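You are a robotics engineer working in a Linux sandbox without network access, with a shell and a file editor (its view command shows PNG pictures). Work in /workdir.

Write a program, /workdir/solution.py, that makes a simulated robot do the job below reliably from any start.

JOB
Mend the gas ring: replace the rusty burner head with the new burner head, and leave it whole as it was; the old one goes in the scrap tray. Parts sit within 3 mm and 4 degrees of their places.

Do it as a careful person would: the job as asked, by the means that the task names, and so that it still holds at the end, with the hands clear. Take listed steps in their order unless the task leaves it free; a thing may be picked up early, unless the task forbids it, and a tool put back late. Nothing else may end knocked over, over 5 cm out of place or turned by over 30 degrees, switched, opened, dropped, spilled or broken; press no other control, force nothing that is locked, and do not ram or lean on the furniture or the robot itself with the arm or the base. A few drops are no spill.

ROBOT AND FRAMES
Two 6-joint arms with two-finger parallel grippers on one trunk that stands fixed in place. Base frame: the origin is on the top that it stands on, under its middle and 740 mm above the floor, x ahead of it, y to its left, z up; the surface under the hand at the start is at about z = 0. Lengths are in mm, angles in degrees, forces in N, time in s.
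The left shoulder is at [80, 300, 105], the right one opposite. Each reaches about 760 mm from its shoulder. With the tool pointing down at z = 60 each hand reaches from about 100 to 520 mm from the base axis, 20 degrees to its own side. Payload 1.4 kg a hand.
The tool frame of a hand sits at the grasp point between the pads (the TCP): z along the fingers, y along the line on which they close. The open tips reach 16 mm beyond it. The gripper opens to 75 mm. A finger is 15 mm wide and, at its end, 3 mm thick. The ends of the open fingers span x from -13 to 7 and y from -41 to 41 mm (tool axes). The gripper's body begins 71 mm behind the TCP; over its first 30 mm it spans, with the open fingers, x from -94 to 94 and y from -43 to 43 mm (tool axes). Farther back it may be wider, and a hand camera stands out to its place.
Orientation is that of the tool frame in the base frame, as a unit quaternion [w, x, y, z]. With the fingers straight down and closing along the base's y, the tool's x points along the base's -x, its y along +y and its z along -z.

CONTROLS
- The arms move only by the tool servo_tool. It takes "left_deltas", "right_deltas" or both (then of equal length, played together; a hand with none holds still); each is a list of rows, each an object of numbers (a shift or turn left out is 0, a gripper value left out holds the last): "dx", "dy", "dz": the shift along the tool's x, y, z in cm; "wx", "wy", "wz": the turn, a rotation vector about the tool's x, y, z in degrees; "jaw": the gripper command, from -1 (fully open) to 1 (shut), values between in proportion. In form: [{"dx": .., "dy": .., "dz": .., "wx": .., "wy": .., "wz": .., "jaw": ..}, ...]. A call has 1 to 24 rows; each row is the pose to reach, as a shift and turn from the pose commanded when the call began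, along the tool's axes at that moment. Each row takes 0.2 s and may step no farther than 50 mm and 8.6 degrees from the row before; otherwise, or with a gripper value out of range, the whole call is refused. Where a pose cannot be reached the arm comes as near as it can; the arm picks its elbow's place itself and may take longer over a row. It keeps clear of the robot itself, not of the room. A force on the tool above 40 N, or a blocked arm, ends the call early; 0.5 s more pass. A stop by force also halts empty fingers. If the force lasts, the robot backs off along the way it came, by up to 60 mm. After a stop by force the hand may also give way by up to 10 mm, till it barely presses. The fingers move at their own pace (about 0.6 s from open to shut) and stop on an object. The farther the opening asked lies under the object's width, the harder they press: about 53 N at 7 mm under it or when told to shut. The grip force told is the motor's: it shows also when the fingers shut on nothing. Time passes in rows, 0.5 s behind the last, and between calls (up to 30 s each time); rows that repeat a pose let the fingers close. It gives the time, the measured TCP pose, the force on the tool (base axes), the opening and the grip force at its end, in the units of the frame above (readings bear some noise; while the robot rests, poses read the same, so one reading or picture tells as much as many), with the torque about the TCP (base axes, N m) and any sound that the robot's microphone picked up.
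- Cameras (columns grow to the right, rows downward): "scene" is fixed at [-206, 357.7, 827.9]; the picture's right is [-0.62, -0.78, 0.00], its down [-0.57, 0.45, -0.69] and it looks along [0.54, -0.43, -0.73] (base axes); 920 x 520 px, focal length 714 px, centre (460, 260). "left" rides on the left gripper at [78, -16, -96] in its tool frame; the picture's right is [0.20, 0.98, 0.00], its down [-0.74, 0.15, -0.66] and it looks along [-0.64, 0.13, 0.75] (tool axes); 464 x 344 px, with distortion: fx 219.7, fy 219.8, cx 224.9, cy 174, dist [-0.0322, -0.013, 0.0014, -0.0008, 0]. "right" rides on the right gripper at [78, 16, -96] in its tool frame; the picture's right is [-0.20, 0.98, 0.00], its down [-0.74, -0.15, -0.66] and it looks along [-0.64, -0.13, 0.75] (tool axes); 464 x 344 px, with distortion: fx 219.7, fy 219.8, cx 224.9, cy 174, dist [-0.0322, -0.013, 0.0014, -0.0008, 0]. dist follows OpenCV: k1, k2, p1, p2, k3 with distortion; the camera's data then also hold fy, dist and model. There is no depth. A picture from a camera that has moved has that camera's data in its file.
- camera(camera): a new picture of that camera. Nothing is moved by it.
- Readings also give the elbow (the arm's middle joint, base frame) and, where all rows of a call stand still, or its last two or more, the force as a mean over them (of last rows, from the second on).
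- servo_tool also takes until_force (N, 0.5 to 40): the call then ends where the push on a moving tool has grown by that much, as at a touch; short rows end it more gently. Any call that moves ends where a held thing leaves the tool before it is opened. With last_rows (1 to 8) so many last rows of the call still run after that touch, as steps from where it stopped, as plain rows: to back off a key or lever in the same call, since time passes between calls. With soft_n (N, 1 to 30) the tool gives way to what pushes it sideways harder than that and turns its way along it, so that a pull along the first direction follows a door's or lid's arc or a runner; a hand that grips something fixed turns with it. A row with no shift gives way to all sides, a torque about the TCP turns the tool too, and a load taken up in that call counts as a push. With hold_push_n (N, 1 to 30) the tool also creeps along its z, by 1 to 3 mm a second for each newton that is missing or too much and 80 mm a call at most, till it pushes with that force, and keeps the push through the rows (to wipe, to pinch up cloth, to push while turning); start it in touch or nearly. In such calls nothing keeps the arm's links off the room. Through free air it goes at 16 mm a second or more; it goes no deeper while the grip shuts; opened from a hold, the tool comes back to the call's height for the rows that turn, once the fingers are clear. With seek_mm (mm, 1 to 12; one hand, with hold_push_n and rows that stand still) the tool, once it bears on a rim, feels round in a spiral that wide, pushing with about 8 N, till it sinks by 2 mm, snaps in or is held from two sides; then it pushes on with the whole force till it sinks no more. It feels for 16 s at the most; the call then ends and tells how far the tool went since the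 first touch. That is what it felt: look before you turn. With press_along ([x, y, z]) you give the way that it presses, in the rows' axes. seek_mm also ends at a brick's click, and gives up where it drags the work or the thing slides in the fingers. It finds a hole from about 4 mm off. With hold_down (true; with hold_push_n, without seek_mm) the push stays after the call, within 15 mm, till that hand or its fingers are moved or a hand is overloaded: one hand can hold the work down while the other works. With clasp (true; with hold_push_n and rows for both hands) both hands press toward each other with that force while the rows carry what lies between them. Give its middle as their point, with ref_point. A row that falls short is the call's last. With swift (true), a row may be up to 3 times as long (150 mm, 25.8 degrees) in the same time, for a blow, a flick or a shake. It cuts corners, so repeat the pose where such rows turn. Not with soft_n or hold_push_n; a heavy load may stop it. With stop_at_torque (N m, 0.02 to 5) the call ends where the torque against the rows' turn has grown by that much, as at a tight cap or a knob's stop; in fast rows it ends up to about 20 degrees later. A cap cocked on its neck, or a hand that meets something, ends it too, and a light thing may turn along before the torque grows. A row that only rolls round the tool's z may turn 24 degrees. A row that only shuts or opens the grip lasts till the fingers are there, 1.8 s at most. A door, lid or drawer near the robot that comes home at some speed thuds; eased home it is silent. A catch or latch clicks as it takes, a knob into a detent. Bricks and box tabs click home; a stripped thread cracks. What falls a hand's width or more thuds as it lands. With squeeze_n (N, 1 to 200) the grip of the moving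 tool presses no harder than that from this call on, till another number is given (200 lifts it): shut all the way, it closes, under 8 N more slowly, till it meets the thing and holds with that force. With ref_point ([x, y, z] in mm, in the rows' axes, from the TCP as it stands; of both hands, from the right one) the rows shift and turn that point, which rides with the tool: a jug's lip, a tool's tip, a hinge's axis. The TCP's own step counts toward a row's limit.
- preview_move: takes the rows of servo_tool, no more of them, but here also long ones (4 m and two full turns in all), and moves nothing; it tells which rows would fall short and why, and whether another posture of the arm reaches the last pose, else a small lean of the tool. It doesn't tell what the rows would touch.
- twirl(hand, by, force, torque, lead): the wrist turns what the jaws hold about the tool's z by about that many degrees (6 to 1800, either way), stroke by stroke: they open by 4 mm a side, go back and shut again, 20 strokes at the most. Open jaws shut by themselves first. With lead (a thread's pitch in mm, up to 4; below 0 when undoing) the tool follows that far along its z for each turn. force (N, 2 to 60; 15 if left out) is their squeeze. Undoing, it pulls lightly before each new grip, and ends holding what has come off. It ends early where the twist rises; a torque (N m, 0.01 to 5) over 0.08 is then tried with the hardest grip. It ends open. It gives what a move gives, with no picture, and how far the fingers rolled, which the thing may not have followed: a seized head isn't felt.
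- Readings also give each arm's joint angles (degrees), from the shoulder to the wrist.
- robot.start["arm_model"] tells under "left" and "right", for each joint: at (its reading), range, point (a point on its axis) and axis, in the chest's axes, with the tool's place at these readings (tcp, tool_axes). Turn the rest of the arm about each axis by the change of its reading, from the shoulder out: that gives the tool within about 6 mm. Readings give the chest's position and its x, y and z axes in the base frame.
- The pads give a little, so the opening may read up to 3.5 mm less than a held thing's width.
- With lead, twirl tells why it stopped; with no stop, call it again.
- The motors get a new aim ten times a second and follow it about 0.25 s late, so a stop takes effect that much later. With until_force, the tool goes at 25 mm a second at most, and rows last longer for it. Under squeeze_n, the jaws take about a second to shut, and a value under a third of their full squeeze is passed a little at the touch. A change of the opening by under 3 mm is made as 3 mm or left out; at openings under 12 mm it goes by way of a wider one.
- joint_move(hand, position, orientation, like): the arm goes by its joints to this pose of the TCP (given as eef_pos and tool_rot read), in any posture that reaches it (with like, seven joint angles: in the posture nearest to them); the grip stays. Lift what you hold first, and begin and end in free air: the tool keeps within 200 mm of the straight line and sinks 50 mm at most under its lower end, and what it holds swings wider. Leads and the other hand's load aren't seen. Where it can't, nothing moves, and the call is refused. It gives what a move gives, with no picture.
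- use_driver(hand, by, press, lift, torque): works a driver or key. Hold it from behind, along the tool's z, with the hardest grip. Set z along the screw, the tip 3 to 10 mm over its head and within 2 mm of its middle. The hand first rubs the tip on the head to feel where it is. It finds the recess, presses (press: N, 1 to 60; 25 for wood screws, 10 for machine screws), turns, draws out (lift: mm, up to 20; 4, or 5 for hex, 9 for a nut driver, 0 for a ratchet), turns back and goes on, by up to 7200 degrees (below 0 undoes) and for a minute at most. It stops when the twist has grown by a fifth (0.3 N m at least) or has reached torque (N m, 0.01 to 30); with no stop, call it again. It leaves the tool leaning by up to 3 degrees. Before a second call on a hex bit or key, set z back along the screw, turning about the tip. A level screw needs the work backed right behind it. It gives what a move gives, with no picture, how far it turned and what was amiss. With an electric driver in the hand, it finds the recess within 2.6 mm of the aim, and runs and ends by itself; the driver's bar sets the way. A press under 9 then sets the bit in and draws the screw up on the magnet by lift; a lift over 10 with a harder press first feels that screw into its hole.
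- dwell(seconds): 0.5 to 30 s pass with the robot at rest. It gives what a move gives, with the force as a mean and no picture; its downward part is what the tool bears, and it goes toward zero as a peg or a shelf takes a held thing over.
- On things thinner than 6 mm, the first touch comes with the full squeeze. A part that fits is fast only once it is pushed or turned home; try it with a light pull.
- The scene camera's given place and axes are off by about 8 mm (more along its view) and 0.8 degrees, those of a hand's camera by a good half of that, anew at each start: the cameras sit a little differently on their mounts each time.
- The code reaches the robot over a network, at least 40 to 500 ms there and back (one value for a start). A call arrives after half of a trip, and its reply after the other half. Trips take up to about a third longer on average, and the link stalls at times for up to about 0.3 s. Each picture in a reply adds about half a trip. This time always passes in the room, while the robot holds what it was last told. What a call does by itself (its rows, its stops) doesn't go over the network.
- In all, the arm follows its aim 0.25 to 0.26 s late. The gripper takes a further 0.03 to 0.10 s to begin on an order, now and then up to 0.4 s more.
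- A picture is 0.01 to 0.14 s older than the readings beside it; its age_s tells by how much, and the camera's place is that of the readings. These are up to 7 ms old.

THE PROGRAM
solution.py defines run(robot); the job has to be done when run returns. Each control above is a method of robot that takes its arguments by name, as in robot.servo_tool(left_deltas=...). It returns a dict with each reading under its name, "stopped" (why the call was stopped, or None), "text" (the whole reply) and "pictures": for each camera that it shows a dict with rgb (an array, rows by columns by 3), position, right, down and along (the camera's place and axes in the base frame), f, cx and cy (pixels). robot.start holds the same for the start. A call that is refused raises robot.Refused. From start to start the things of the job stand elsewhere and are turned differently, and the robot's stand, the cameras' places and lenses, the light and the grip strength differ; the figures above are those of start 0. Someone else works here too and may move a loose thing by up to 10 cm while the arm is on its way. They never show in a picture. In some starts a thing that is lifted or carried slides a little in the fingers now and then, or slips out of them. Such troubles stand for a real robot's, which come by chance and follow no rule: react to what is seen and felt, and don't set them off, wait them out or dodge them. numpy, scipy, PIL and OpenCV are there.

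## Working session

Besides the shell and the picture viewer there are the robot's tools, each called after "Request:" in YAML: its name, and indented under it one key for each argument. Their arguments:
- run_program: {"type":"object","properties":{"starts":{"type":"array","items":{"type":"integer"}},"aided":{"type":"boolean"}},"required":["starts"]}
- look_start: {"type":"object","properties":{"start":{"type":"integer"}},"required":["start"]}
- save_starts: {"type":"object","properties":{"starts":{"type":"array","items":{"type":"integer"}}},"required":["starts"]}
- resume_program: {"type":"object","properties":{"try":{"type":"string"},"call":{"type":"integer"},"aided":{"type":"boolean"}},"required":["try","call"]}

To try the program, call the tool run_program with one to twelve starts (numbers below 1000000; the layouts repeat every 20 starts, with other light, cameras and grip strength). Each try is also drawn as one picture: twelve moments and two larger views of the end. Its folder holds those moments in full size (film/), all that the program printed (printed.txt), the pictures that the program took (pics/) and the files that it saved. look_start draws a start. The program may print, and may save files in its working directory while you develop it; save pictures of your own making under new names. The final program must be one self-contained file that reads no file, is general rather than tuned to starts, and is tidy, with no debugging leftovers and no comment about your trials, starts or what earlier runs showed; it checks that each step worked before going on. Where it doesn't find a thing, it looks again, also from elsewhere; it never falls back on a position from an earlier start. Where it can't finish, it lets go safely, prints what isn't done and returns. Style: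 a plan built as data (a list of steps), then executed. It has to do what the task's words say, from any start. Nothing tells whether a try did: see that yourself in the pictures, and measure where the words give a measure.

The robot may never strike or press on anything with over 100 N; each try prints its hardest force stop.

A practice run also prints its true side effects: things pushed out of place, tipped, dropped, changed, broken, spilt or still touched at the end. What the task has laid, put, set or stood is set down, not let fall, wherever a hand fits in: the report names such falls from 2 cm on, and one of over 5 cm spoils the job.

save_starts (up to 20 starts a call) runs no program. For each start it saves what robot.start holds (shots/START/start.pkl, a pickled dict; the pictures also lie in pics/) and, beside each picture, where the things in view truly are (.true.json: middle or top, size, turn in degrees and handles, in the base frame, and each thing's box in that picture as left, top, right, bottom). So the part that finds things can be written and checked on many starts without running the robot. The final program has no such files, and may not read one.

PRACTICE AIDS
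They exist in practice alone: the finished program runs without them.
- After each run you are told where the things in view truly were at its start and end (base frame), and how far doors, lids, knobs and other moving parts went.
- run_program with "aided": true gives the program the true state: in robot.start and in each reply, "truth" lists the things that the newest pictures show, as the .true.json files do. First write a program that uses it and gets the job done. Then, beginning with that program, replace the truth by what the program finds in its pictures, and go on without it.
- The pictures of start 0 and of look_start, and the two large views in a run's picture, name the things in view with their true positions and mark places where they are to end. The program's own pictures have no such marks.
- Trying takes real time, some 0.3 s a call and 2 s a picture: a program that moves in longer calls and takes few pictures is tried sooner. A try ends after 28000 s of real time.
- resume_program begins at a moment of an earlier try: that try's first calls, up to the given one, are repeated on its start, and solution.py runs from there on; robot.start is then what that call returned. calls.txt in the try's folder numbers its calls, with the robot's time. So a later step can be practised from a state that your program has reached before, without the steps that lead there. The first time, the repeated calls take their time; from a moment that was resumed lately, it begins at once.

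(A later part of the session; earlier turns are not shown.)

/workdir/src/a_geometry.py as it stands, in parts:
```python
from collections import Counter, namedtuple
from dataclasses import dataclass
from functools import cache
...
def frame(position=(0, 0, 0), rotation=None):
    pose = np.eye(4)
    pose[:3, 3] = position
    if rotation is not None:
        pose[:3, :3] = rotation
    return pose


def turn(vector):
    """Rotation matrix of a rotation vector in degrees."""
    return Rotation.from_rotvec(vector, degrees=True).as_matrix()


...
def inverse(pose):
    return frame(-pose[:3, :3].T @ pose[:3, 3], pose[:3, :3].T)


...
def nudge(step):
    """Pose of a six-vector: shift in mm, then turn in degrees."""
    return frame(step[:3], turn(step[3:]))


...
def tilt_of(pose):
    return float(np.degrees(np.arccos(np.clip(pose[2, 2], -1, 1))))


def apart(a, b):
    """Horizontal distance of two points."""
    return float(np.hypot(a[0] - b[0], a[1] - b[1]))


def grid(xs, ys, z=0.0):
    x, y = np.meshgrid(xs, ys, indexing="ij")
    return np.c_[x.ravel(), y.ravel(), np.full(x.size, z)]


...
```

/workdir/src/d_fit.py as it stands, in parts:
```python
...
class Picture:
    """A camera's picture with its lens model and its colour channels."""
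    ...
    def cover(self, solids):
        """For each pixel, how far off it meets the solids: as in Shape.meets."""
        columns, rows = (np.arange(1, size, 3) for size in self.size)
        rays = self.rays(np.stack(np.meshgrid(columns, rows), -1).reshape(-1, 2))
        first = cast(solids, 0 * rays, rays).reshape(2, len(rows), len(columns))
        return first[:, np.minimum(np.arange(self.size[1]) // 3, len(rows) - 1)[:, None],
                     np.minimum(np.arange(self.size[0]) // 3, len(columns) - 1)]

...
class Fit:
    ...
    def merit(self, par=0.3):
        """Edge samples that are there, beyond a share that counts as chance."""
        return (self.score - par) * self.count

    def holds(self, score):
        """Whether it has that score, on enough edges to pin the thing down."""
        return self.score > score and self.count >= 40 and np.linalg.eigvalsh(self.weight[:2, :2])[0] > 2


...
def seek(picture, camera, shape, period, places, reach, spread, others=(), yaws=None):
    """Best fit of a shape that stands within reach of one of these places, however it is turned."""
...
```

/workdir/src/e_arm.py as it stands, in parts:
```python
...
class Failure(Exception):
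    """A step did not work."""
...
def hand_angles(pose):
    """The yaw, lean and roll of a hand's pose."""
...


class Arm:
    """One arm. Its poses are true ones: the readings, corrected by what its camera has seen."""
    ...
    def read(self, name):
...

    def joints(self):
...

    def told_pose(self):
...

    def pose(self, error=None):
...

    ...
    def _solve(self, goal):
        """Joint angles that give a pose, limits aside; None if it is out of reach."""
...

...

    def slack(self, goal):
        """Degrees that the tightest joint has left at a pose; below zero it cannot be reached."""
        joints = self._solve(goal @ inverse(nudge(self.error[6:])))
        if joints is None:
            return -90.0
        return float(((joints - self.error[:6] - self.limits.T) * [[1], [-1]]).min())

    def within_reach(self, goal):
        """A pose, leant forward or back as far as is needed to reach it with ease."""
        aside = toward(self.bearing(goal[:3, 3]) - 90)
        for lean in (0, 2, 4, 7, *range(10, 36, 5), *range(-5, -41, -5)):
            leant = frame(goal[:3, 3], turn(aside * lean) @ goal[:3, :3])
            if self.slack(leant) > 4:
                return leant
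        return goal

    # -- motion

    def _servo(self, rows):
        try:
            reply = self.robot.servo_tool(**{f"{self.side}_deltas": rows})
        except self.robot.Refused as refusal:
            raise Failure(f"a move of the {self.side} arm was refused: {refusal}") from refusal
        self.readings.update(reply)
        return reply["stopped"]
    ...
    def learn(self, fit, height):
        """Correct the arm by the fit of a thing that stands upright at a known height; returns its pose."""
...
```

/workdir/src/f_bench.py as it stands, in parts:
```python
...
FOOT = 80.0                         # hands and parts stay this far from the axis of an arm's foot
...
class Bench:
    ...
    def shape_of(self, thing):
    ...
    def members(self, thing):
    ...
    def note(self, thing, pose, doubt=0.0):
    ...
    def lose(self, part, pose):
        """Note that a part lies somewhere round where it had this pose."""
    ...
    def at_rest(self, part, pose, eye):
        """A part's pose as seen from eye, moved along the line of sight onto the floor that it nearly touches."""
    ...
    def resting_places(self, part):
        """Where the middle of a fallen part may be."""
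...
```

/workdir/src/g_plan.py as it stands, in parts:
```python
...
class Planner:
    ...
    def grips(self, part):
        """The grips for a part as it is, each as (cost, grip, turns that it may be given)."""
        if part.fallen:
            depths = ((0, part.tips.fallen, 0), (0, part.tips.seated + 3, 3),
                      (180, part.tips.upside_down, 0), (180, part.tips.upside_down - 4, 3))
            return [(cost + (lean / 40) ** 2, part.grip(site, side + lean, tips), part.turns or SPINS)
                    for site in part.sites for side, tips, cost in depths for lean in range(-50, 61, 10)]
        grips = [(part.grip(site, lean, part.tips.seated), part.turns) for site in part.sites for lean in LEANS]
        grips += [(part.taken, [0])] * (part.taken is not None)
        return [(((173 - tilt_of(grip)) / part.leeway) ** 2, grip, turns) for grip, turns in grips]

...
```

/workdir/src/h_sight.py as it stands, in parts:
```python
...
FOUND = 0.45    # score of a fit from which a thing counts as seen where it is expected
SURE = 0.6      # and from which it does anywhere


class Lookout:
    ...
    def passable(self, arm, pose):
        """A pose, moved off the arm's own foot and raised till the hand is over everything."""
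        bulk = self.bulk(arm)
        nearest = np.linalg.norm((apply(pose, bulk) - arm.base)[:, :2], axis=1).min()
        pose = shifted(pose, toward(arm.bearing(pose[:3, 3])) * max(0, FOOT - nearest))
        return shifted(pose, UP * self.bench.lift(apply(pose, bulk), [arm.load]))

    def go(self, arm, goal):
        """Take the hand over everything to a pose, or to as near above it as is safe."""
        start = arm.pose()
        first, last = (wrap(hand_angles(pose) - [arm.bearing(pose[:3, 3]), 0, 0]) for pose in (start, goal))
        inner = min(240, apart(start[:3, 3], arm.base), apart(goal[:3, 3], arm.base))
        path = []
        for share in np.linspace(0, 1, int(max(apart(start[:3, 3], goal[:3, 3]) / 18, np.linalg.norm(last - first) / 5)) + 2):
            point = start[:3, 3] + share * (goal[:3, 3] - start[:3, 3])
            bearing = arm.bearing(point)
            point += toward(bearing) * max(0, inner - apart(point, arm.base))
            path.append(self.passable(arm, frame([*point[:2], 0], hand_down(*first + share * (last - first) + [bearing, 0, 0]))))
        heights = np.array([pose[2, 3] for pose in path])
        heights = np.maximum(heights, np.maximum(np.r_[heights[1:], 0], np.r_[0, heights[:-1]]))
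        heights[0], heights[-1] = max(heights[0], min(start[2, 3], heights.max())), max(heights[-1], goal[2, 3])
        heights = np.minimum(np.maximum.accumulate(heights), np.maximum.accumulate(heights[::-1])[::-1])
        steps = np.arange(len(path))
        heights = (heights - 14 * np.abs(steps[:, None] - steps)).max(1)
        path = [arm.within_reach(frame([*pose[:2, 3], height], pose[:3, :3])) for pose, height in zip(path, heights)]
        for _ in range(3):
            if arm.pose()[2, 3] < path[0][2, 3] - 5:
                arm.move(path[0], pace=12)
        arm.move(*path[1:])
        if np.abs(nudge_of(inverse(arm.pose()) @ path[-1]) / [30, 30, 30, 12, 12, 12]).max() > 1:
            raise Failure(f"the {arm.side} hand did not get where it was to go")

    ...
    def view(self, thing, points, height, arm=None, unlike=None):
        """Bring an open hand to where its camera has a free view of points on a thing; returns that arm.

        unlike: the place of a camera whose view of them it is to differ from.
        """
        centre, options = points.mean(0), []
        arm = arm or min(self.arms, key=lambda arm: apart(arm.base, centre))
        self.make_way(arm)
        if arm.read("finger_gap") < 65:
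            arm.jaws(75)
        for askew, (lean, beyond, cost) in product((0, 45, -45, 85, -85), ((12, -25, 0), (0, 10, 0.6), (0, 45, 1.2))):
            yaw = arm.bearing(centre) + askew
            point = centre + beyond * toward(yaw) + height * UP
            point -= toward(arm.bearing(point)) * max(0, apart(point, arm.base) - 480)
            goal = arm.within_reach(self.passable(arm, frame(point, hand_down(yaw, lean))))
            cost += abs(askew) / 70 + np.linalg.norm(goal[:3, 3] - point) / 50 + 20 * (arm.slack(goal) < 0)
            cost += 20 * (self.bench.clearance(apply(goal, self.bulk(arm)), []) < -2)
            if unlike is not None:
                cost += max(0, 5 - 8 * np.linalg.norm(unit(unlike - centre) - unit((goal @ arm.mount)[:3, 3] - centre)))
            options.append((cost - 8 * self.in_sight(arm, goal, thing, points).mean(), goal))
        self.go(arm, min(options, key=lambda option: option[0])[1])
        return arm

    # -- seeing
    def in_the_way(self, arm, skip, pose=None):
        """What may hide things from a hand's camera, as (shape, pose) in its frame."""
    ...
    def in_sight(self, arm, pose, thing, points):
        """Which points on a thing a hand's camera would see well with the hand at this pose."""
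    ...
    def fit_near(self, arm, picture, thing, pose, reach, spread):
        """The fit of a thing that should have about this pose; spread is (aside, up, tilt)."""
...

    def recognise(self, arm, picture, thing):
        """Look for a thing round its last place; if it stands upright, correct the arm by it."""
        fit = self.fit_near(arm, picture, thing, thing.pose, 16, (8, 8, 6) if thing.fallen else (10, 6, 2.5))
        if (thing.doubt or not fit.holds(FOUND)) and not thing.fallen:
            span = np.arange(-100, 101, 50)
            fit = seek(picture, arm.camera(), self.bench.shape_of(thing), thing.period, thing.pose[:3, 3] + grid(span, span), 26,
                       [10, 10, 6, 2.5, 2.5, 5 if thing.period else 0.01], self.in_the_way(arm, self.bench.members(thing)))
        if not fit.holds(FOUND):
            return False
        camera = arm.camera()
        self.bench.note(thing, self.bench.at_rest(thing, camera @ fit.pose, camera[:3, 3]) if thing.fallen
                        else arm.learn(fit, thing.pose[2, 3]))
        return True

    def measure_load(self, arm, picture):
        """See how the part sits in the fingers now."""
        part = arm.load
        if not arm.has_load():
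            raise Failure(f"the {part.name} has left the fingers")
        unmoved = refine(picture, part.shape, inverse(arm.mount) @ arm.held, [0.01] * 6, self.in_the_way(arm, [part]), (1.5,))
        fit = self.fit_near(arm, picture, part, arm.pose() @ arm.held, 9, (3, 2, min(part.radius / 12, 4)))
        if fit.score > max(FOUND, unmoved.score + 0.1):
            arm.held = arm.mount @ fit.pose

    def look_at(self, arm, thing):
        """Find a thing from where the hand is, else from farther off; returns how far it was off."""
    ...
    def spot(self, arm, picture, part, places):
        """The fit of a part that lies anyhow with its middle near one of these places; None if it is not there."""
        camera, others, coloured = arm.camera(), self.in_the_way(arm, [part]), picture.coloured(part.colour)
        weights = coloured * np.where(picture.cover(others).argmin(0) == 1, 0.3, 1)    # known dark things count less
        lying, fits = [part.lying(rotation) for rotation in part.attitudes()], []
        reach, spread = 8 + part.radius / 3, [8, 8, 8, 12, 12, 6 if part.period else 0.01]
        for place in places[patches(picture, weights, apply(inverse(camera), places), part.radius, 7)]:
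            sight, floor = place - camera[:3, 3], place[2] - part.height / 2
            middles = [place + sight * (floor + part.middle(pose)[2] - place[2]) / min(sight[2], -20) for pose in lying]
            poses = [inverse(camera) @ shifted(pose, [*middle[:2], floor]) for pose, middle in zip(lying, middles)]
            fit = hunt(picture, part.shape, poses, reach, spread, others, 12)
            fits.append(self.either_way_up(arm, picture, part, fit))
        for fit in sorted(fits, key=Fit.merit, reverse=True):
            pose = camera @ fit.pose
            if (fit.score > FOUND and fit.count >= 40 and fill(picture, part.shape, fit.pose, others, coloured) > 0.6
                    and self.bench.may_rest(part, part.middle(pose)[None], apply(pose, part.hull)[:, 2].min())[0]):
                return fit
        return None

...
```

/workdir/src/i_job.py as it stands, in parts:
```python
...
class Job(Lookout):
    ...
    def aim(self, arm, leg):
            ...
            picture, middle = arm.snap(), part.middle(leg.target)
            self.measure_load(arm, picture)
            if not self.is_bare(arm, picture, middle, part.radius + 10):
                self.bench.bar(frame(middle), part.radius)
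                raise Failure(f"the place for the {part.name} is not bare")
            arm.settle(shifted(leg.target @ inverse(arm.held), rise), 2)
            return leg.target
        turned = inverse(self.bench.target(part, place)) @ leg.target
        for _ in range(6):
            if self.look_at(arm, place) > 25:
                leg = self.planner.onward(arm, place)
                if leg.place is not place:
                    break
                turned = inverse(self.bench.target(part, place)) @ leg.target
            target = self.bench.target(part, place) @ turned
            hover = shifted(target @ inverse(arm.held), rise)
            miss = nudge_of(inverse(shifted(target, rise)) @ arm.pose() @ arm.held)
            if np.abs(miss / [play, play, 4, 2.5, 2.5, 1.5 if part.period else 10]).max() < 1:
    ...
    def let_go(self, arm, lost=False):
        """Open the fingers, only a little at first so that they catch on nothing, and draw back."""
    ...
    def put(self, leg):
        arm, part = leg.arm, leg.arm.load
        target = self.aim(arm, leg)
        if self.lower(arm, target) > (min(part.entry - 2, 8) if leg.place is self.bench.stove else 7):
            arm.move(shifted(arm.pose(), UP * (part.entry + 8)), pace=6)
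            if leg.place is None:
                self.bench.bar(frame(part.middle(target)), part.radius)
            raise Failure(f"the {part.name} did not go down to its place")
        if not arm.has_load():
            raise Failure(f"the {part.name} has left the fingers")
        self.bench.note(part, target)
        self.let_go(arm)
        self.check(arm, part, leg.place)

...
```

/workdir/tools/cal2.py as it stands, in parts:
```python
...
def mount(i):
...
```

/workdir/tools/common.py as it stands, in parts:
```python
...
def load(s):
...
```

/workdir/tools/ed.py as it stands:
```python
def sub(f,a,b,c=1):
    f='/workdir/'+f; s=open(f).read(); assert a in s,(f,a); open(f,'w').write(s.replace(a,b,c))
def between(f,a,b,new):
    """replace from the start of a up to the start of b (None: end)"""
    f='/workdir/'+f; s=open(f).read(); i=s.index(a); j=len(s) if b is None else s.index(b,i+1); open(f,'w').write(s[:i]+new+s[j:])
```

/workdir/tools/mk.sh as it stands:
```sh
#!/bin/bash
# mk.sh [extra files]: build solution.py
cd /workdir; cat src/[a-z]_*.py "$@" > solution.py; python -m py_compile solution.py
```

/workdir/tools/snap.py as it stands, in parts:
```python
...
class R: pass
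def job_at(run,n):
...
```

View /tmp/a.png

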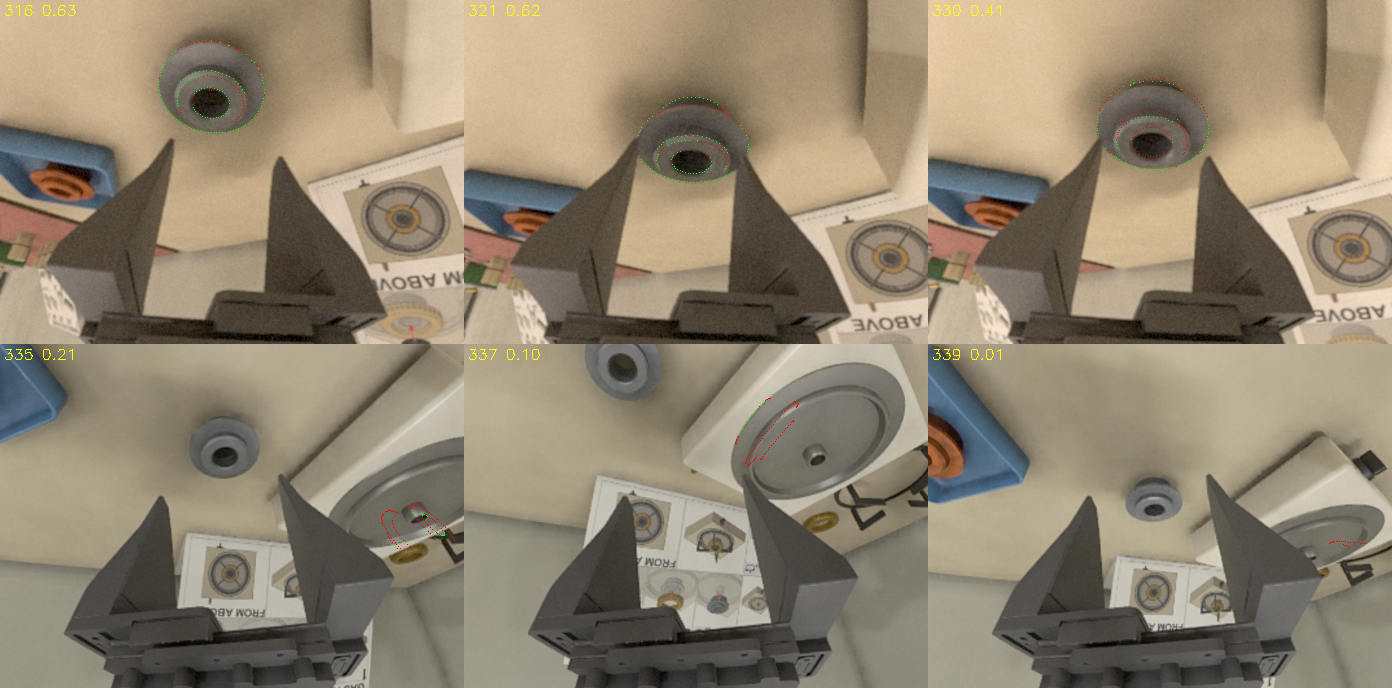

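```bash
cd /workdir/tools; export OMP_NUM_THREADS=1 OPENBLAS_NUM_THREADS=1; cat > /tmp/t3.py <<'E'
import sys,glob; sys.path.insert(0,'/workdir/tools')
from snap import *
for f in sorted(glob.glob('/workdir/runs/01[2-9]*/log.pkl')):
    L=pickle.load(open(f,'rb')); r=R(); r.start=dict(L[0][1]); job=Job(r)
    for n,(k,x) in enumerate(L[1:],1):
        before={a.side:a.told_pose() for a in job.arms}; job.readings.update(x)
        for key in x:
            if 'reach' in key:
                a=[a for a in job.arms if a.side in key][0]; row=x['_args'][a.side+'_deltas'][-1]
                g=before[a.side]@nudge(np.array([row.get(c,0) for c in('dx','dy','dz','wx','wy','wz')])*[10,10,10,1,1,1])
                print(f.split('/')[-2],n,a.side,x[key][-60:],'goal',g[:3,3],hand_angles(g),'q',a._solve(g),'at',a.joints(),'elbow',a.read('elbow'))
E
python /tmp/t3.py | cut -c1-290 | tail -22
```

```text
014_start29 299 left ould meet the robot's body; short by 2.0 mm and 6.0 degrees) goal [171.1 442.9  42.9] [93.4 41.9  4.5] q [-27.  -31.6 149.8  47.2 130.   62.8] at [-60.4 -43.6 154.9  33.6  73.2 -29.7] elbow [-20.1, 159.1, 296.1]
014_start29 300 left ould meet the robot's body; short by 1.0 mm and 6.0 degrees) goal [171.1 442.9  42.9] [93.4 41.9  4.5] q [-27.  -31.6 149.8  47.2 130.   62.8] at [-60.4 -43.6 154.9  33.6  73.2 -29.7] elbow [-20.1, 159.1, 296.1]
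014_start29 301 left ould meet the robot's body; short by 1.0 mm and 6.0 degrees) goal [171.1 442.9  42.9] [93.4 41.9  4.5] q [-27.  -31.6 149.8  47.2 130.   62.8] at [-60.4 -43.6 154.9  33.6  73.2 -29.7] elbow [-20.1, 159.1, 296.1]
014_start29 302 left ould meet the robot's body; short by 2.0 mm and 6.0 degrees) goal [171.1 442.9  42.9] [93.4 41.9  4.5] q [-27.  -31.6 149.8  47.2 130.   62.8] at [-60.4 -43.6 154.9  33.6  73.2 -29.7] elbow [-20.1, 159.1, 296.1]
014_start29 304 left ould meet the robot's body; short by 6.0 mm and 5.0 degrees) goal [171.1 443.   49. ] [93.5 41.9  4.5] q [-27.  -32.1 148.5  48.8 129.9  62.8] at [-60.4 -43.6 154.9  33.6  73.2 -29.7] elbow [-20.1, 159.1, 296.1]
014_start29 305 left ould meet the robot's body; short by 1.0 mm and 6.0 degrees) goal [171.1 443.   42.8] [93.5 41.9  4.5] q [-27.  -31.6 149.8  47.1 129.9  62.8] at [-60.4 -43.6 154.9  33.6  73.2 -29.7] elbow [-20.1, 159.1, 296.1]
014_start29 306 left ould meet the robot's body; short by 1.0 mm and 6.0 degrees) goal [171.1 443.   42.8] [93.5 41.9  4.5] q [-27.  -31.6 149.8  47.1 129.9  62.8] at [-60.4 -43.6 154.9  33.6  73.2 -29.7] elbow [-20.1, 159.1, 296.1]
014_start29 307 left ould meet the robot's body; short by 1.0 mm and 6.0 degrees) goal [171.1 443.   42.8] [93.5 41.9  4.5] q [-27.  -31.6 149.8  47.1 129.9  62.8] at [-60.4 -43.6 154.9  33.6  73.2 -29.7] elbow [-20.1, 159.1, 296.1]
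014_start29 308 left ould meet the robot's body; short by 2.0 mm and 6.0 degrees) goal [171.1 443.   42.8] [93.5 41.9  4.5] q [-27.  -31.6 149.8  47.1 129.9  62.8] at [-60.4 -43.6 154.9  33.6  73.2 -29.7] elbow [-20.1, 159.1, 296.1]
014_start29 310 left ould meet the robot's body; short by 6.0 mm and 5.0 degrees) goal [171.1 442.9  49.2] [93.4 42.   4.6] q [-26.9 -32.  148.5  49.  130.   62.9] at [-60.4 -43.6 154.9  33.6  73.2 -29.7] elbow [-20.1, 159.1, 296.1]
014_start29 311 left ould meet the robot's body; short by 1.0 mm and 6.0 degrees) goal [171.1 442.9  42.8] [93.4 42.   4.6] q [-26.9 -31.6 149.8  47.2 130.   62.9] at [-60.4 -43.6 154.9  33.6  73.2 -29.7] elbow [-20.1, 159.1, 296.1]
014_start29 312 left ould meet the robot's body; short by 1.0 mm and 6.0 degrees) goal [171.1 442.9  42.8] [93.4 42.   4.6] q [-26.9 -31.6 149.8  47.2 130.   62.9] at [-60.4 -43.6 154.9  33.6  73.2 -29.7] elbow [-20.1, 159.1, 296.1]
014_start29 313 left ould meet the robot's body; short by 1.0 mm and 6.0 degrees) goal [171.1 442.9  42.8] [93.4 42.   4.6] q [-26.9 -31.6 149.8  47.2 130.   62.9] at [-60.4 -43.6 154.9  33.6  73.2 -29.7] elbow [-20.1, 159.1, 296.1]
014_start29 314 left ould meet the robot's body; short by 1.0 mm and 6.0 degrees) goal [171.1 442.9  42.8] [93.4 42.   4.6] q [-26.9 -31.6 149.8  47.2 130.   62.9] at [-60.4 -43.6 154.9  33.6  73.2 -29.7] elbow [-20.1, 159.1, 296.1]
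014_start29 316 left uld meet the robot's body; short by 12.0 mm and 0.0 degrees) goal [181.3 456.9  68.4] [23.4 38.1  5.8] q [-60.1 -43.7 149.6  38.9  73.4 -29.4] at [-60.4 -43.6 154.9  33.6  73.2 -29.7] elbow [-20.1, 159.1, 296.1]
014_start29 317 left uld meet the robot's body; short by 12.0 mm and 0.0 degrees) goal [181.3 456.9  68.4] [23.4 38.1  5.8] q [-60.1 -43.7 149.6  38.9  73.4 -29.4] at [-60.4 -43.6 154.9  33.6  73.2 -29.7] elbow [-20.1, 159.1, 296.1]
014_start29 318 left uld meet the robot's body; short by 12.0 mm and 0.0 degrees) goal [181.3 456.9  68.4] [23.4 38.1  5.8] q [-60.1 -43.7 149.6  38.9  73.4 -29.4] at [-60.4 -43.6 154.9  33.6  73.2 -29.7] elbow [-20.1, 159.1, 296.1]
014_start29 319 left uld meet the robot's body; short by 20.0 mm and 2.0 degrees) goal [285.6 389.5 184.4] [18.1 15.6  2.7] q [-19.7  -9.7  99.2  74.8  92.3  -1.6] at [-60.4 -43.6 154.9  33.6  73.2 -29.7] elbow [-20.1, 159.1, 296.1]
015_start38 143 right end (1 is at the shoulder); short by 2.0 mm and 3.0 degrees) goal [ 210.2 -409.9  120.9] [-24.1 -51.1  -4. ] q [-28.7  32.4  92.4 106.1  97.6  -2.9] at [-12.1   9.9 109.   87.6 112.6  -3.7] elbow [124.0, -314.1, 365.0]
015_start38 144 right end (1 is at the shoulder); short by 5.0 mm and 6.0 degrees) goal [ 213.6 -448.1  135.1] [-68.6 -18.1  39.8] q [-72.3   7.8 108.4  84.6  51.4  -4.4] at [-15.   10.4 107.8  87.8 110.6  -3.5] elbow [124.9, -316.9, 364.9]
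015_start38 224 left end (1 is at the shoulder); short by 7.0 mm and 0.0 degrees) goal [277.8 452.3  57.1] [ 16.5 -34.1  -0.9] q [-29.3  40.4  80.5  92.7  96.3 -10.7] at [-29.7  39.1  86.7  87.6  96.7 -11.2] elbow [222.0, 393.1, 309.9]
016_start42 353 right uld meet the robot's body; short by 13.0 mm and 4.0 degrees) goal [ 193.9 -202.8  117.7] [37.2  9.6 -1. ] q [ 37.  -23.  123.6  69.8  91.   -0.1] at [ -2.8 -21.9 136.6  53.2  90.6  -0.7] elbow [-18.0, -295.9, 350.0]
```

```bash
cd /workdir/tools; export OMP_NUM_THREADS=1 OPENBLAS_NUM_THREADS=1; cat > /tmp/t4.py <<'E'
import sys,glob; sys.path.insert(0,'/workdir/tools')
from snap import *
job,L=job_at('016_start42',352); a=job.arms[1]; b=a.told_pose(); x=L[353][1]
print(x['text'][:900])
for row in x['_args']['right_deltas']:
    g=b@nudge(np.array([row.get(c,0) for c in('dx','dy','dz','wx','wy','wz')])*[10,10,10,1,1,1]); print(g[:3,3],round(apart(g[:3,3],a.base)),hand_angles(g),a._solve(g))
job.readings.update(x); print(a.told_pose()[:3,3],hand_angles(a.told_pose()),a.joints())
E
python /tmp/t4.py
```

```text
clock: 456.4
left_eef_pos: [287.7, 377.8, 184.4]
left_tool_rot: [0.116, -0.181, 0.977, 0.01]
left_force: [0.1, 0.0, -0.6]
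left_wrist_torque: [0.02, 0.01, -0.03]
left_finger_gap: 74.6
left_grip_force: 0.0
left_joint angles: [-19.8, -7.9, 0.0, 97.5, 77.1, 89.0, 1.3]
left_elbow: [45.0, 294.0, 366.9]
right_eef_pos: [236.5, -311.0, 58.0]
right_tool_rot: [0.106, 0.019, 0.994, -0.009]
right_force: [1.2, 0.5, -0.2]
right_wrist_torque: [-0.05, 0.01, -0.03]
right_finger_gap: 74.6
right_grip_force: 0.0
right_joint angles: [-2.8, -21.9, 0.0, 136.6, 53.2, 90.6, -0.7]
right_elbow: [-18.0, -295.9, 350.0]
right hand out of reach, approached as far as the arm can: row 10 (row 10: the arm would meet the robot's body; short by 13.0 mm and 4.0 degrees)
right joints allow a turn about the tool's z of: [120.0, 0.0]
chest position: [0.1, -0.2, 105.1]
chest axes: [[1.0, 0.0, 0.0], [0.0, 1.0, 0.0], [0.0, 0.0, 1.
[ 267.9 -376.4  151.6] 221 [-19.1  13.4  -1.2] [-19.3 -13.5 109.6  70.5  91.1  -0.2]
[ 266.3 -373.5  128.1] 219 [-18.5  13.4  -1.2] [-18.7 -14.5 115.7  65.4  91.1  -0.2]
[ 264.7 -370.6  104.5] 216 [-18.   13.3  -1.1] [-18.1 -15.  121.4  60.3  91.1  -0.2]
[ 263.1 -367.8   80.9] 214 [-17.4  13.3  -1.1] [-17.5 -15.  126.8  54.9  91.1  -0.1]
[ 261.5 -364.9   57.3] 212 [-16.8  13.2  -1.1] [-16.9 -14.4 131.8  49.4  91.1  -0.1]
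[ 255.1 -351.    57. ] 201 [-13.6  12.9  -1.1] [-13.7 -16.5 133.4  50.2  91.1  -0.1]
[ 248.7 -337.3   56.7] 192 [-10.1  12.6  -1.1] [-10.2 -18.5 134.7  51.1  91.1  -0.1]
[ 242.5 -323.8   56.5] 184 [-6.3 12.3 -1.1] [ -6.4 -20.2 135.9  52.   91.1  -0.1]
[ 236.4 -310.3   56.3] 177 [-2.1 12.  -1.1] [ -2.3 -21.7 136.9  52.8  91.1  -0.1]
[ 230.4 -297.    56.1] 170 [ 2.3 11.7 -1.1] [  2.1 -23.  137.7  53.6  91.   -0.1]
[ 225.7 -283.5   56. ] 166 [ 6.9 11.4 -1.1] [  6.8 -23.7 138.1  54.2  91.   -0.2]
[ 223.4 -269.5   56.2] 166 [11.8 11.1 -1. ] [ 11.7 -23.4 137.9  54.4  91.   -0.2]
[ 219.8 -255.2   61.4] 166 [16.9 10.8 -1. ] [ 16.7 -23.4 136.7  55.9  91.   -0.2]
[ 215.1 -241.1   75.4] 166 [22.  10.5 -1. ] [ 21.9 -23.6 133.6  59.5  91.   -0.2]
[ 209.  -227.5   89.4] 166 [27.2 10.2 -1. ] [ 27.  -23.6 130.4  63.   91.   -0.1]
[ 201.9 -214.6  103.5] 166 [32.3  9.9 -1. ] [ 32.1 -23.4 127.1  66.4  91.   -0.1]
[ 193.9 -202.8  117.7] 165 [37.2  9.6 -1. ] [ 37.  -23.  123.6  69.8  91.   -0.1]
[ 236.5 -311.    58. ] [-2.1 12.2 -0.8] [ -2.8 -21.9 136.6  53.2  90.6  -0.7]
```

```bash
cd /workdir/tools; export OMP_NUM_THREADS=1 OPENBLAS_NUM_THREADS=1; python - <<'E'
from ed import *
H='src/h_sight.py'; J='src/i_job.py'; A='src/e_arm.py'; P='src/g_plan.py'
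sub(H,'''        heights[0], heights[-1] = max(heights[0], min(start[2, 3], heights.max())), max(heights[-1], goal[2, 3])
''','''        heights[-1] = max(heights[-1], goal[2, 3])
        heights[0] = max(heights[0], min(start[2, 3], heights.max()))
''')
sub(H,'max(0, FOOT - nearest))','max(0, FOOT + 12 - nearest))')
between(H,'    def recognise(','    def measure_load(','''    def recognise(self, arm, picture, thing):
        """Look for a thing round its last place; if it stands upright, correct the arm by it."""
        camera, spread = arm.camera(), (8, 8, 6) if thing.fallen else (10, 6, 2.5)
        fits = [self.fit_near(arm, picture, thing, thing.pose, 16, spread)]
        if not fits[0].holds(CLEAR):
            steps = np.diag([0, 0, 8, 4, 4, 0])[2:5]
            fits += [self.fit_near(arm, picture, thing, thing.pose @ nudge(step), 26, spread) for step in (*steps, *-steps)]
        if not thing.fallen and (thing.doubt or not any(fit.holds(CLEAR) for fit in fits)):
            span = np.arange(-100, 101, 50)
            fits.append(seek(picture, camera, self.bench.shape_of(thing), thing.period, thing.pose[:3, 3] + grid(span, span), 26,
                             [10, 10, 6, 2.5, 2.5, 5 if thing.period else 0.01], self.in_the_way(arm, self.bench.members(thing))))
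        fit = max((fit for fit in fits if fit.holds(FOUND)), key=lambda fit: fit.merit(FOUND), default=None)
        if fit and thing.fallen:
            self.bench.note(thing, self.bench.at_rest(thing, camera @ fit.pose, camera[:3, 3]))
        elif fit:
            self.bench.note(thing, arm.learn(fit, thing.pose[2, 3]))
        return fit is not None

''')
sub(H,'''SURE = 0.6      # and from which it does anywhere
''','''SURE = 0.6      # from which it does anywhere
CLEAR = 0.67    # and from which no better fit is sought
''')
sub(H,'''        weights = coloured * np.where(picture.cover(others).argmin(0) == 1, 0.3, 1)    # known dark things count less
''','''        light, dark = picture.cover(others)
        weights = coloured * np.select([dark < light, light < np.inf], [0.3, 0.6], 1)    # known things count less
''')
sub(H,'''        self.go(arm, min(options, key=lambda option: option[0])[1])
        return arm
''','''        for _, goal in sorted(options, key=lambda option: option[0])[:4]:
            with suppress(Failure):
                self.go(arm, goal)
                return arm
        raise Failure(f"the {arm.side} hand got to no view of the {thing.name}")
''')
sub('src/a_geometry.py','from dataclasses','from contextlib import suppress\nfrom dataclasses')
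between(A,'    def slack(self, goal):','    def within_reach(','''    def strain(self, goal):
        """How ill a pose suits the arm: near a joint's limit, or stretched out and hard to steer; inf if out of reach."""
        joints = self._solve(goal @ inverse(nudge(self.error[6:])))
        if joints is None:
            return np.inf
        slack = ((joints - self.error[:6] - self.limits.T) * [[1], [-1]]).min()
        return max(0, 12 - slack) / 6 + max(0, 60 - joints[2]) / 6 if slack > 2 and joints[2] > 28 else np.inf

''')
between(A,'        for lean in (0, 2, 4, 7,','    # -- motion','''        best = np.inf, goal
        for lean in (0, 2, 4, 7, *range(10, 36, 5), *range(-5, -41, -5)):
            if abs(lean) < 20 * (best[0] - 1.3):
                leant = frame(goal[:3, 3], turn(aside * lean) @ goal[:3, :3])
                best = min(best, (max(self.strain(leant), 1.3) + abs(lean) / 20, leant), key=lambda pair: pair[0])
        return best[1]

''')
E
grep -n "slack" ../src/*.py ../exp/dbg.py
```

```text
../src/e_arm.py:115:        slack = ((joints - self.error[:6] - self.limits.T) * [[1], [-1]]).min()
../src/e_arm.py:116:        return max(0, 12 - slack) / 6 + max(0, 60 - joints[2]) / 6 if slack > 2 and joints[2] > 28 else np.inf
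../src/g_plan.py:49:            if cost < best[0] and (slack := arm.slack(turned @ grip)) > 2:
../src/g_plan.py:52:                slack = min(slack, arm.slack(arm.within_reach(raised) if part.fallen else raised))
../src/g_plan.py:53:                best = min(best, (cost + max(0, 12 - slack) / 6 if slack > 2 else np.inf, angle))
../src/h_sight.py:85:            cost += abs(askew) / 70 + np.linalg.norm(goal[:3, 3] - point) / 50 + 20 * (arm.slack(goal) < 0)
```

```bash
cd /workdir/tools; export OMP_NUM_THREADS=1 OPENBLAS_NUM_THREADS=1; python - <<'E'
from ed import *
H='src/h_sight.py'; J='src/i_job.py'; A='src/e_arm.py'; P='src/g_plan.py'
between(A,'        best = np.inf, goal\n','    # -- motion','''        for lean in (0, 2, 4, 7, *range(10, 36, 5), *range(-5, -41, -5)):
            leant = frame(goal[:3, 3], turn(aside * lean) @ goal[:3, :3])
            if self.strain(leant) < 4:
                return leant
        return goal

''')
sub(A,'if slack > 2 and','if slack > 3 and')
sub(P,'(slack := arm.slack(turned @ grip)) > 2:','(strain := arm.strain(turned @ grip)) < np.inf:')
sub(P,'''                slack = min(slack, arm.slack(arm.within_reach(raised) if part.fallen else raised))
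                best = min(best, (cost + max(0, 12 - slack) / 6 if slack > 2 else np.inf, angle))
''','''                best = min(best, (cost + max(strain, arm.strain(arm.within_reach(raised) if part.fallen else raised)), angle))
''')
sub(P,'''        return [(((173 - tilt_of(grip)) / part.leeway) ** 2, grip, turns) for grip, turns in grips]''','''        return [(((173 - tilt_of(grip)) / part.leeway) ** 2, grip, turns) for grip, turns in grips]''')
sub(H,'20 * (arm.slack(goal) < 0)','20 * (arm.strain(goal) == np.inf)')
sub(J,'''        for _ in range(6):
            if self.look_at(arm, place) > 25:''','''        for play in play + 0.3 * np.arange(6):
            if self.look_at(arm, place) > 25:''')
sub(J,'''        self.bench.note(part, target)
        self.let_go(arm)''','''        part.pose = target
        self.let_go(arm)''')
E
python simplan.py 0 20 | sed -E 's/ -?[0-9]+\/-?[0-9]+//g' | cut -c1-200; cat > /tmp/t5.py <<'E'
import sys,glob; sys.path.insert(0,'/workdir/tools')
from snap import *
for n,side in((330,0),(385,0),(380,0)):
    job,L=job_at('016_start42',n); a=job.arms[side]; pic=Picture(L[n][1]['pictures'][a.side]); F=pickle.load(open('/workdir/runs/016_start42/fits.pkl','rb'))
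    th=job.bench.things['new burner head'] if n==330 else job.bench.stove
    f=[f for f in F if f[0]==n and f[8]=='recognise'][0]; th.pose=a.camera()@f[6]; th.doubt=0
    if n>330: a.load=job.bench.things['new burner head']; a.held=a.mount@[f for f in F if f[0]==n and f[8]=='measure_load'][0][2]
    o=job.fit_near; job.fit_near=lambda *x:(lambda f:(print(round(f.score,2),end=' '),f)[1])(o(*x))
    t=time.time(); print(job.recognise(a,pic,th),th.pose[:3,3],time.time()-t)
for n in(335,339,343,355):
    job,L=job_at('016_start42',n); a=[a for a in job.arms if a.side in L[n][1]['pictures']][0]; pic=Picture(L[n][1]['pictures'][a.side]); p=job.bench.things['new burner head']; job.bench.lose(p,p.pose)
    pl=job.bench.resting_places(p); f=job.spot(a,pic,p,pl[job.in_sight(a,a.pose(),p,pl)]); print(n,f and (f.score,(a.camera()@f.pose)[:3,3]))
E
python /tmp/t5.py
```

```text
 0 |pan L8 2.1 (340,431) |bur L8 1.7 (484,335) |fla L8 4.8 (520,443) |rus L8 1.9 (292,-37) |rus R8 0.3 |new L8 0.0 |fla L8 1.7 |bur L8 0.0 |pan L8 0.3 0s
 1 |pan L8 2.2 (364,371) |bur L16 3.4 (448,251) |fla L8 3.5 (208,467) |rus R24 2.4 |new R16 2.5 |fla L8 0.7 |bur L16 1.3 |pan L8 0.9 0s
 2 |pan L8 1.9 (364,383) |bur L8 3.0 (220,455) |fla L8 6.1 (520,383) |rus L8 1.5 (136,-25) |rus R8 0.3 |new R8 1.5 (136,-25) |new L8 1.5 |fla L8 1.7 |bur L8 1.0 |pan L8 0.7 1s
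 3 |pan L8 1.9 (376,323) |bur L8 2.0 (280,455) |fla L8 3.9 (496,455) |rus R16 1.3 |new R16 0.7 |fla L8 0.8 |bur L8 0.3 |pan L8 0.8 0s
 4 |pan L8 3.2 (268,443) |bur L8 1.7 (424,407) |fla L8 4.2 (376,-1) |rus L8 1.0 (172,-1) |rus R8 0.0 |new L16 1.6 |fla L8 0.0 |bur L8 0.3 |pan L8 0.4 0s
 5 |pan L8 1.9 (388,347) |bur L8 2.0 (268,455) |fla L8 5.2 (184,479) |rus R24 2.4 |new R24 2.4 |fla L8 0.8 |bur L8 0.3 |pan L8 0.8 0s
 6 |pan L8 1.5 (364,395) |bur L8 2.9 (220,455) |fla L8 6.7 (148,503) |rus R24 4.7 |new L8 0.0 |fla L8 1.1 |bur L8 0.7 |pan L8 0.3 0s
 7 |pan L8 2.4 (376,395) |bur L8 2.9 (448,251) |fla L8 3.2 (208,467) |rus R24 3.9 |new L24 2.4 |fla L8 0.7 |bur L8 1.4 |pan L8 1.2 0s
 8 |pan L8 2.9 (316,335) |bur R16 1.8 (352,-229) |fla R8 2.1 (340,-349) |rus R16 1.6 |new R8 1.2 |fla R8 0.5 |bur R8 0.6 |pan L8 1.3 0s
 9 |pan L8 1.6 (364,347) |bur L8 2.5 (244,455) |fla L8 4.8 (508,455) |rus R16 1.6 |new R16 2.0 |fla L8 1.3 |bur L8 0.6 |pan L8 0.5 0s
10 |pan L8 1.7 (376,371) |bur L16 3.0 (232,455) |fla L16 6.7 (520,467) |rus L16 2.9 (232,-109) |rus R8 0.0 |new L8 0.1 |fla L16 2.5 |bur L16 1.0 |pan L8 0.6 1s
11 |pan L8 2.2 (388,371) |bur L8 2.5 (244,455) |fla L8 5.5 (520,287) |rus R24 2.4 |new L8 0.6 |fla L8 1.5 |bur L8 0.6 |pan L8 1.0 0s
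12 |pan L8 3.9 (400,443) |bur L8 2.3 (232,455) |fla L8 4.6 (220,23) |rus L8 2.5 (124,-61) |rus R8 0.7 |new L16 0.7 |fla L8 0.3 |bur L8 0.8 |pan L8 1.3 0s
13 |pan L8 1.4 (352,395) |bur L8 2.5 (460,287) |fla L8 3.9 (196,467) |rus R24 3.0 |new L16 1.1 |fla L8 0.7 |bur L8 0.6 |pan L8 0.2 0s
14 |pan L8 1.8 (328,395) |bur L8 3.5 (472,455) |fla L8 4.7 (184,479) |rus R24 2.4 |new R24 3.7 |fla L8 0.7 |bur L8 0.4 |pan L8 0.5 0s
15 |pan L8 7.8 (304,-1) |bur L8 1.8 (388,455) |fla L8 2.6 (232,467) |rus L8 4.6 (184,-121) |rus R8 0.3 |new L8 1.4 |fla L8 0.9 |bur L8 0.7 |pan L8 2.8 0s
16 |pan L8 2.3 (340,407) |bur L8 1.4 (412,263) |fla L8 4.5 (184,479) |rus R24 2.4 |new R24 2.4 |fla L8 0.8 |bur L8 0.3 |pan L8 1.0 0s
17 |pan L8 2.0 (352,383) |bur L8 3.3 (436,251) |fla L8 3.8 (196,467) |rus R24 2.7 |new L16 0.7 |fla L8 1.0 |bur L8 1.8 |pan L8 0.8 0s
18 |pan L8 1.4 (352,263) |bur L8 1.9 (340,431) |fla L8 2.3 (232,455) |rus R8 0.1 |new R8 0.1 |fla L8 0.1 |bur L8 0.1 |pan L8 0.3 0s
19 |pan L8 2.0 (400,419) |bur L8 2.2 (244,455) |fla L8 5.2 (160,491) |rus L8 1.7 (304,-49) |rus R8 0.0 |new L8 0.0 |fla L8 0.8 |bur L8 0.6 |pan L8 0.7 0s
0.4 0.41 0.69 0.68 0.68 0.41 0.69 True [ 372.9 -115.1    1. ] 0.2668771743774414
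0.47 0.37 0.47 0.38 0.84 0.47 0.47 True [364.9 111.1   5. ] 0.33275818824768066
0.47 0.42 0.46 0.45 0.8 0.47 0.8 True [364.  111.6   4.2] 0.3534080982208252
335 (0.766110133452863, array([ 379.8, -104.2,   -0.7]))
339 (0.75802540096195, array([ 380.2, -101.7,    0.7]))
343 None
355 (0.7743735890867308, array([ 380.1, -104.5,   -1.1]))
```

```bash
cd /workdir && tools/mk.sh exp/dbg.py
```

```text
(no output)
```

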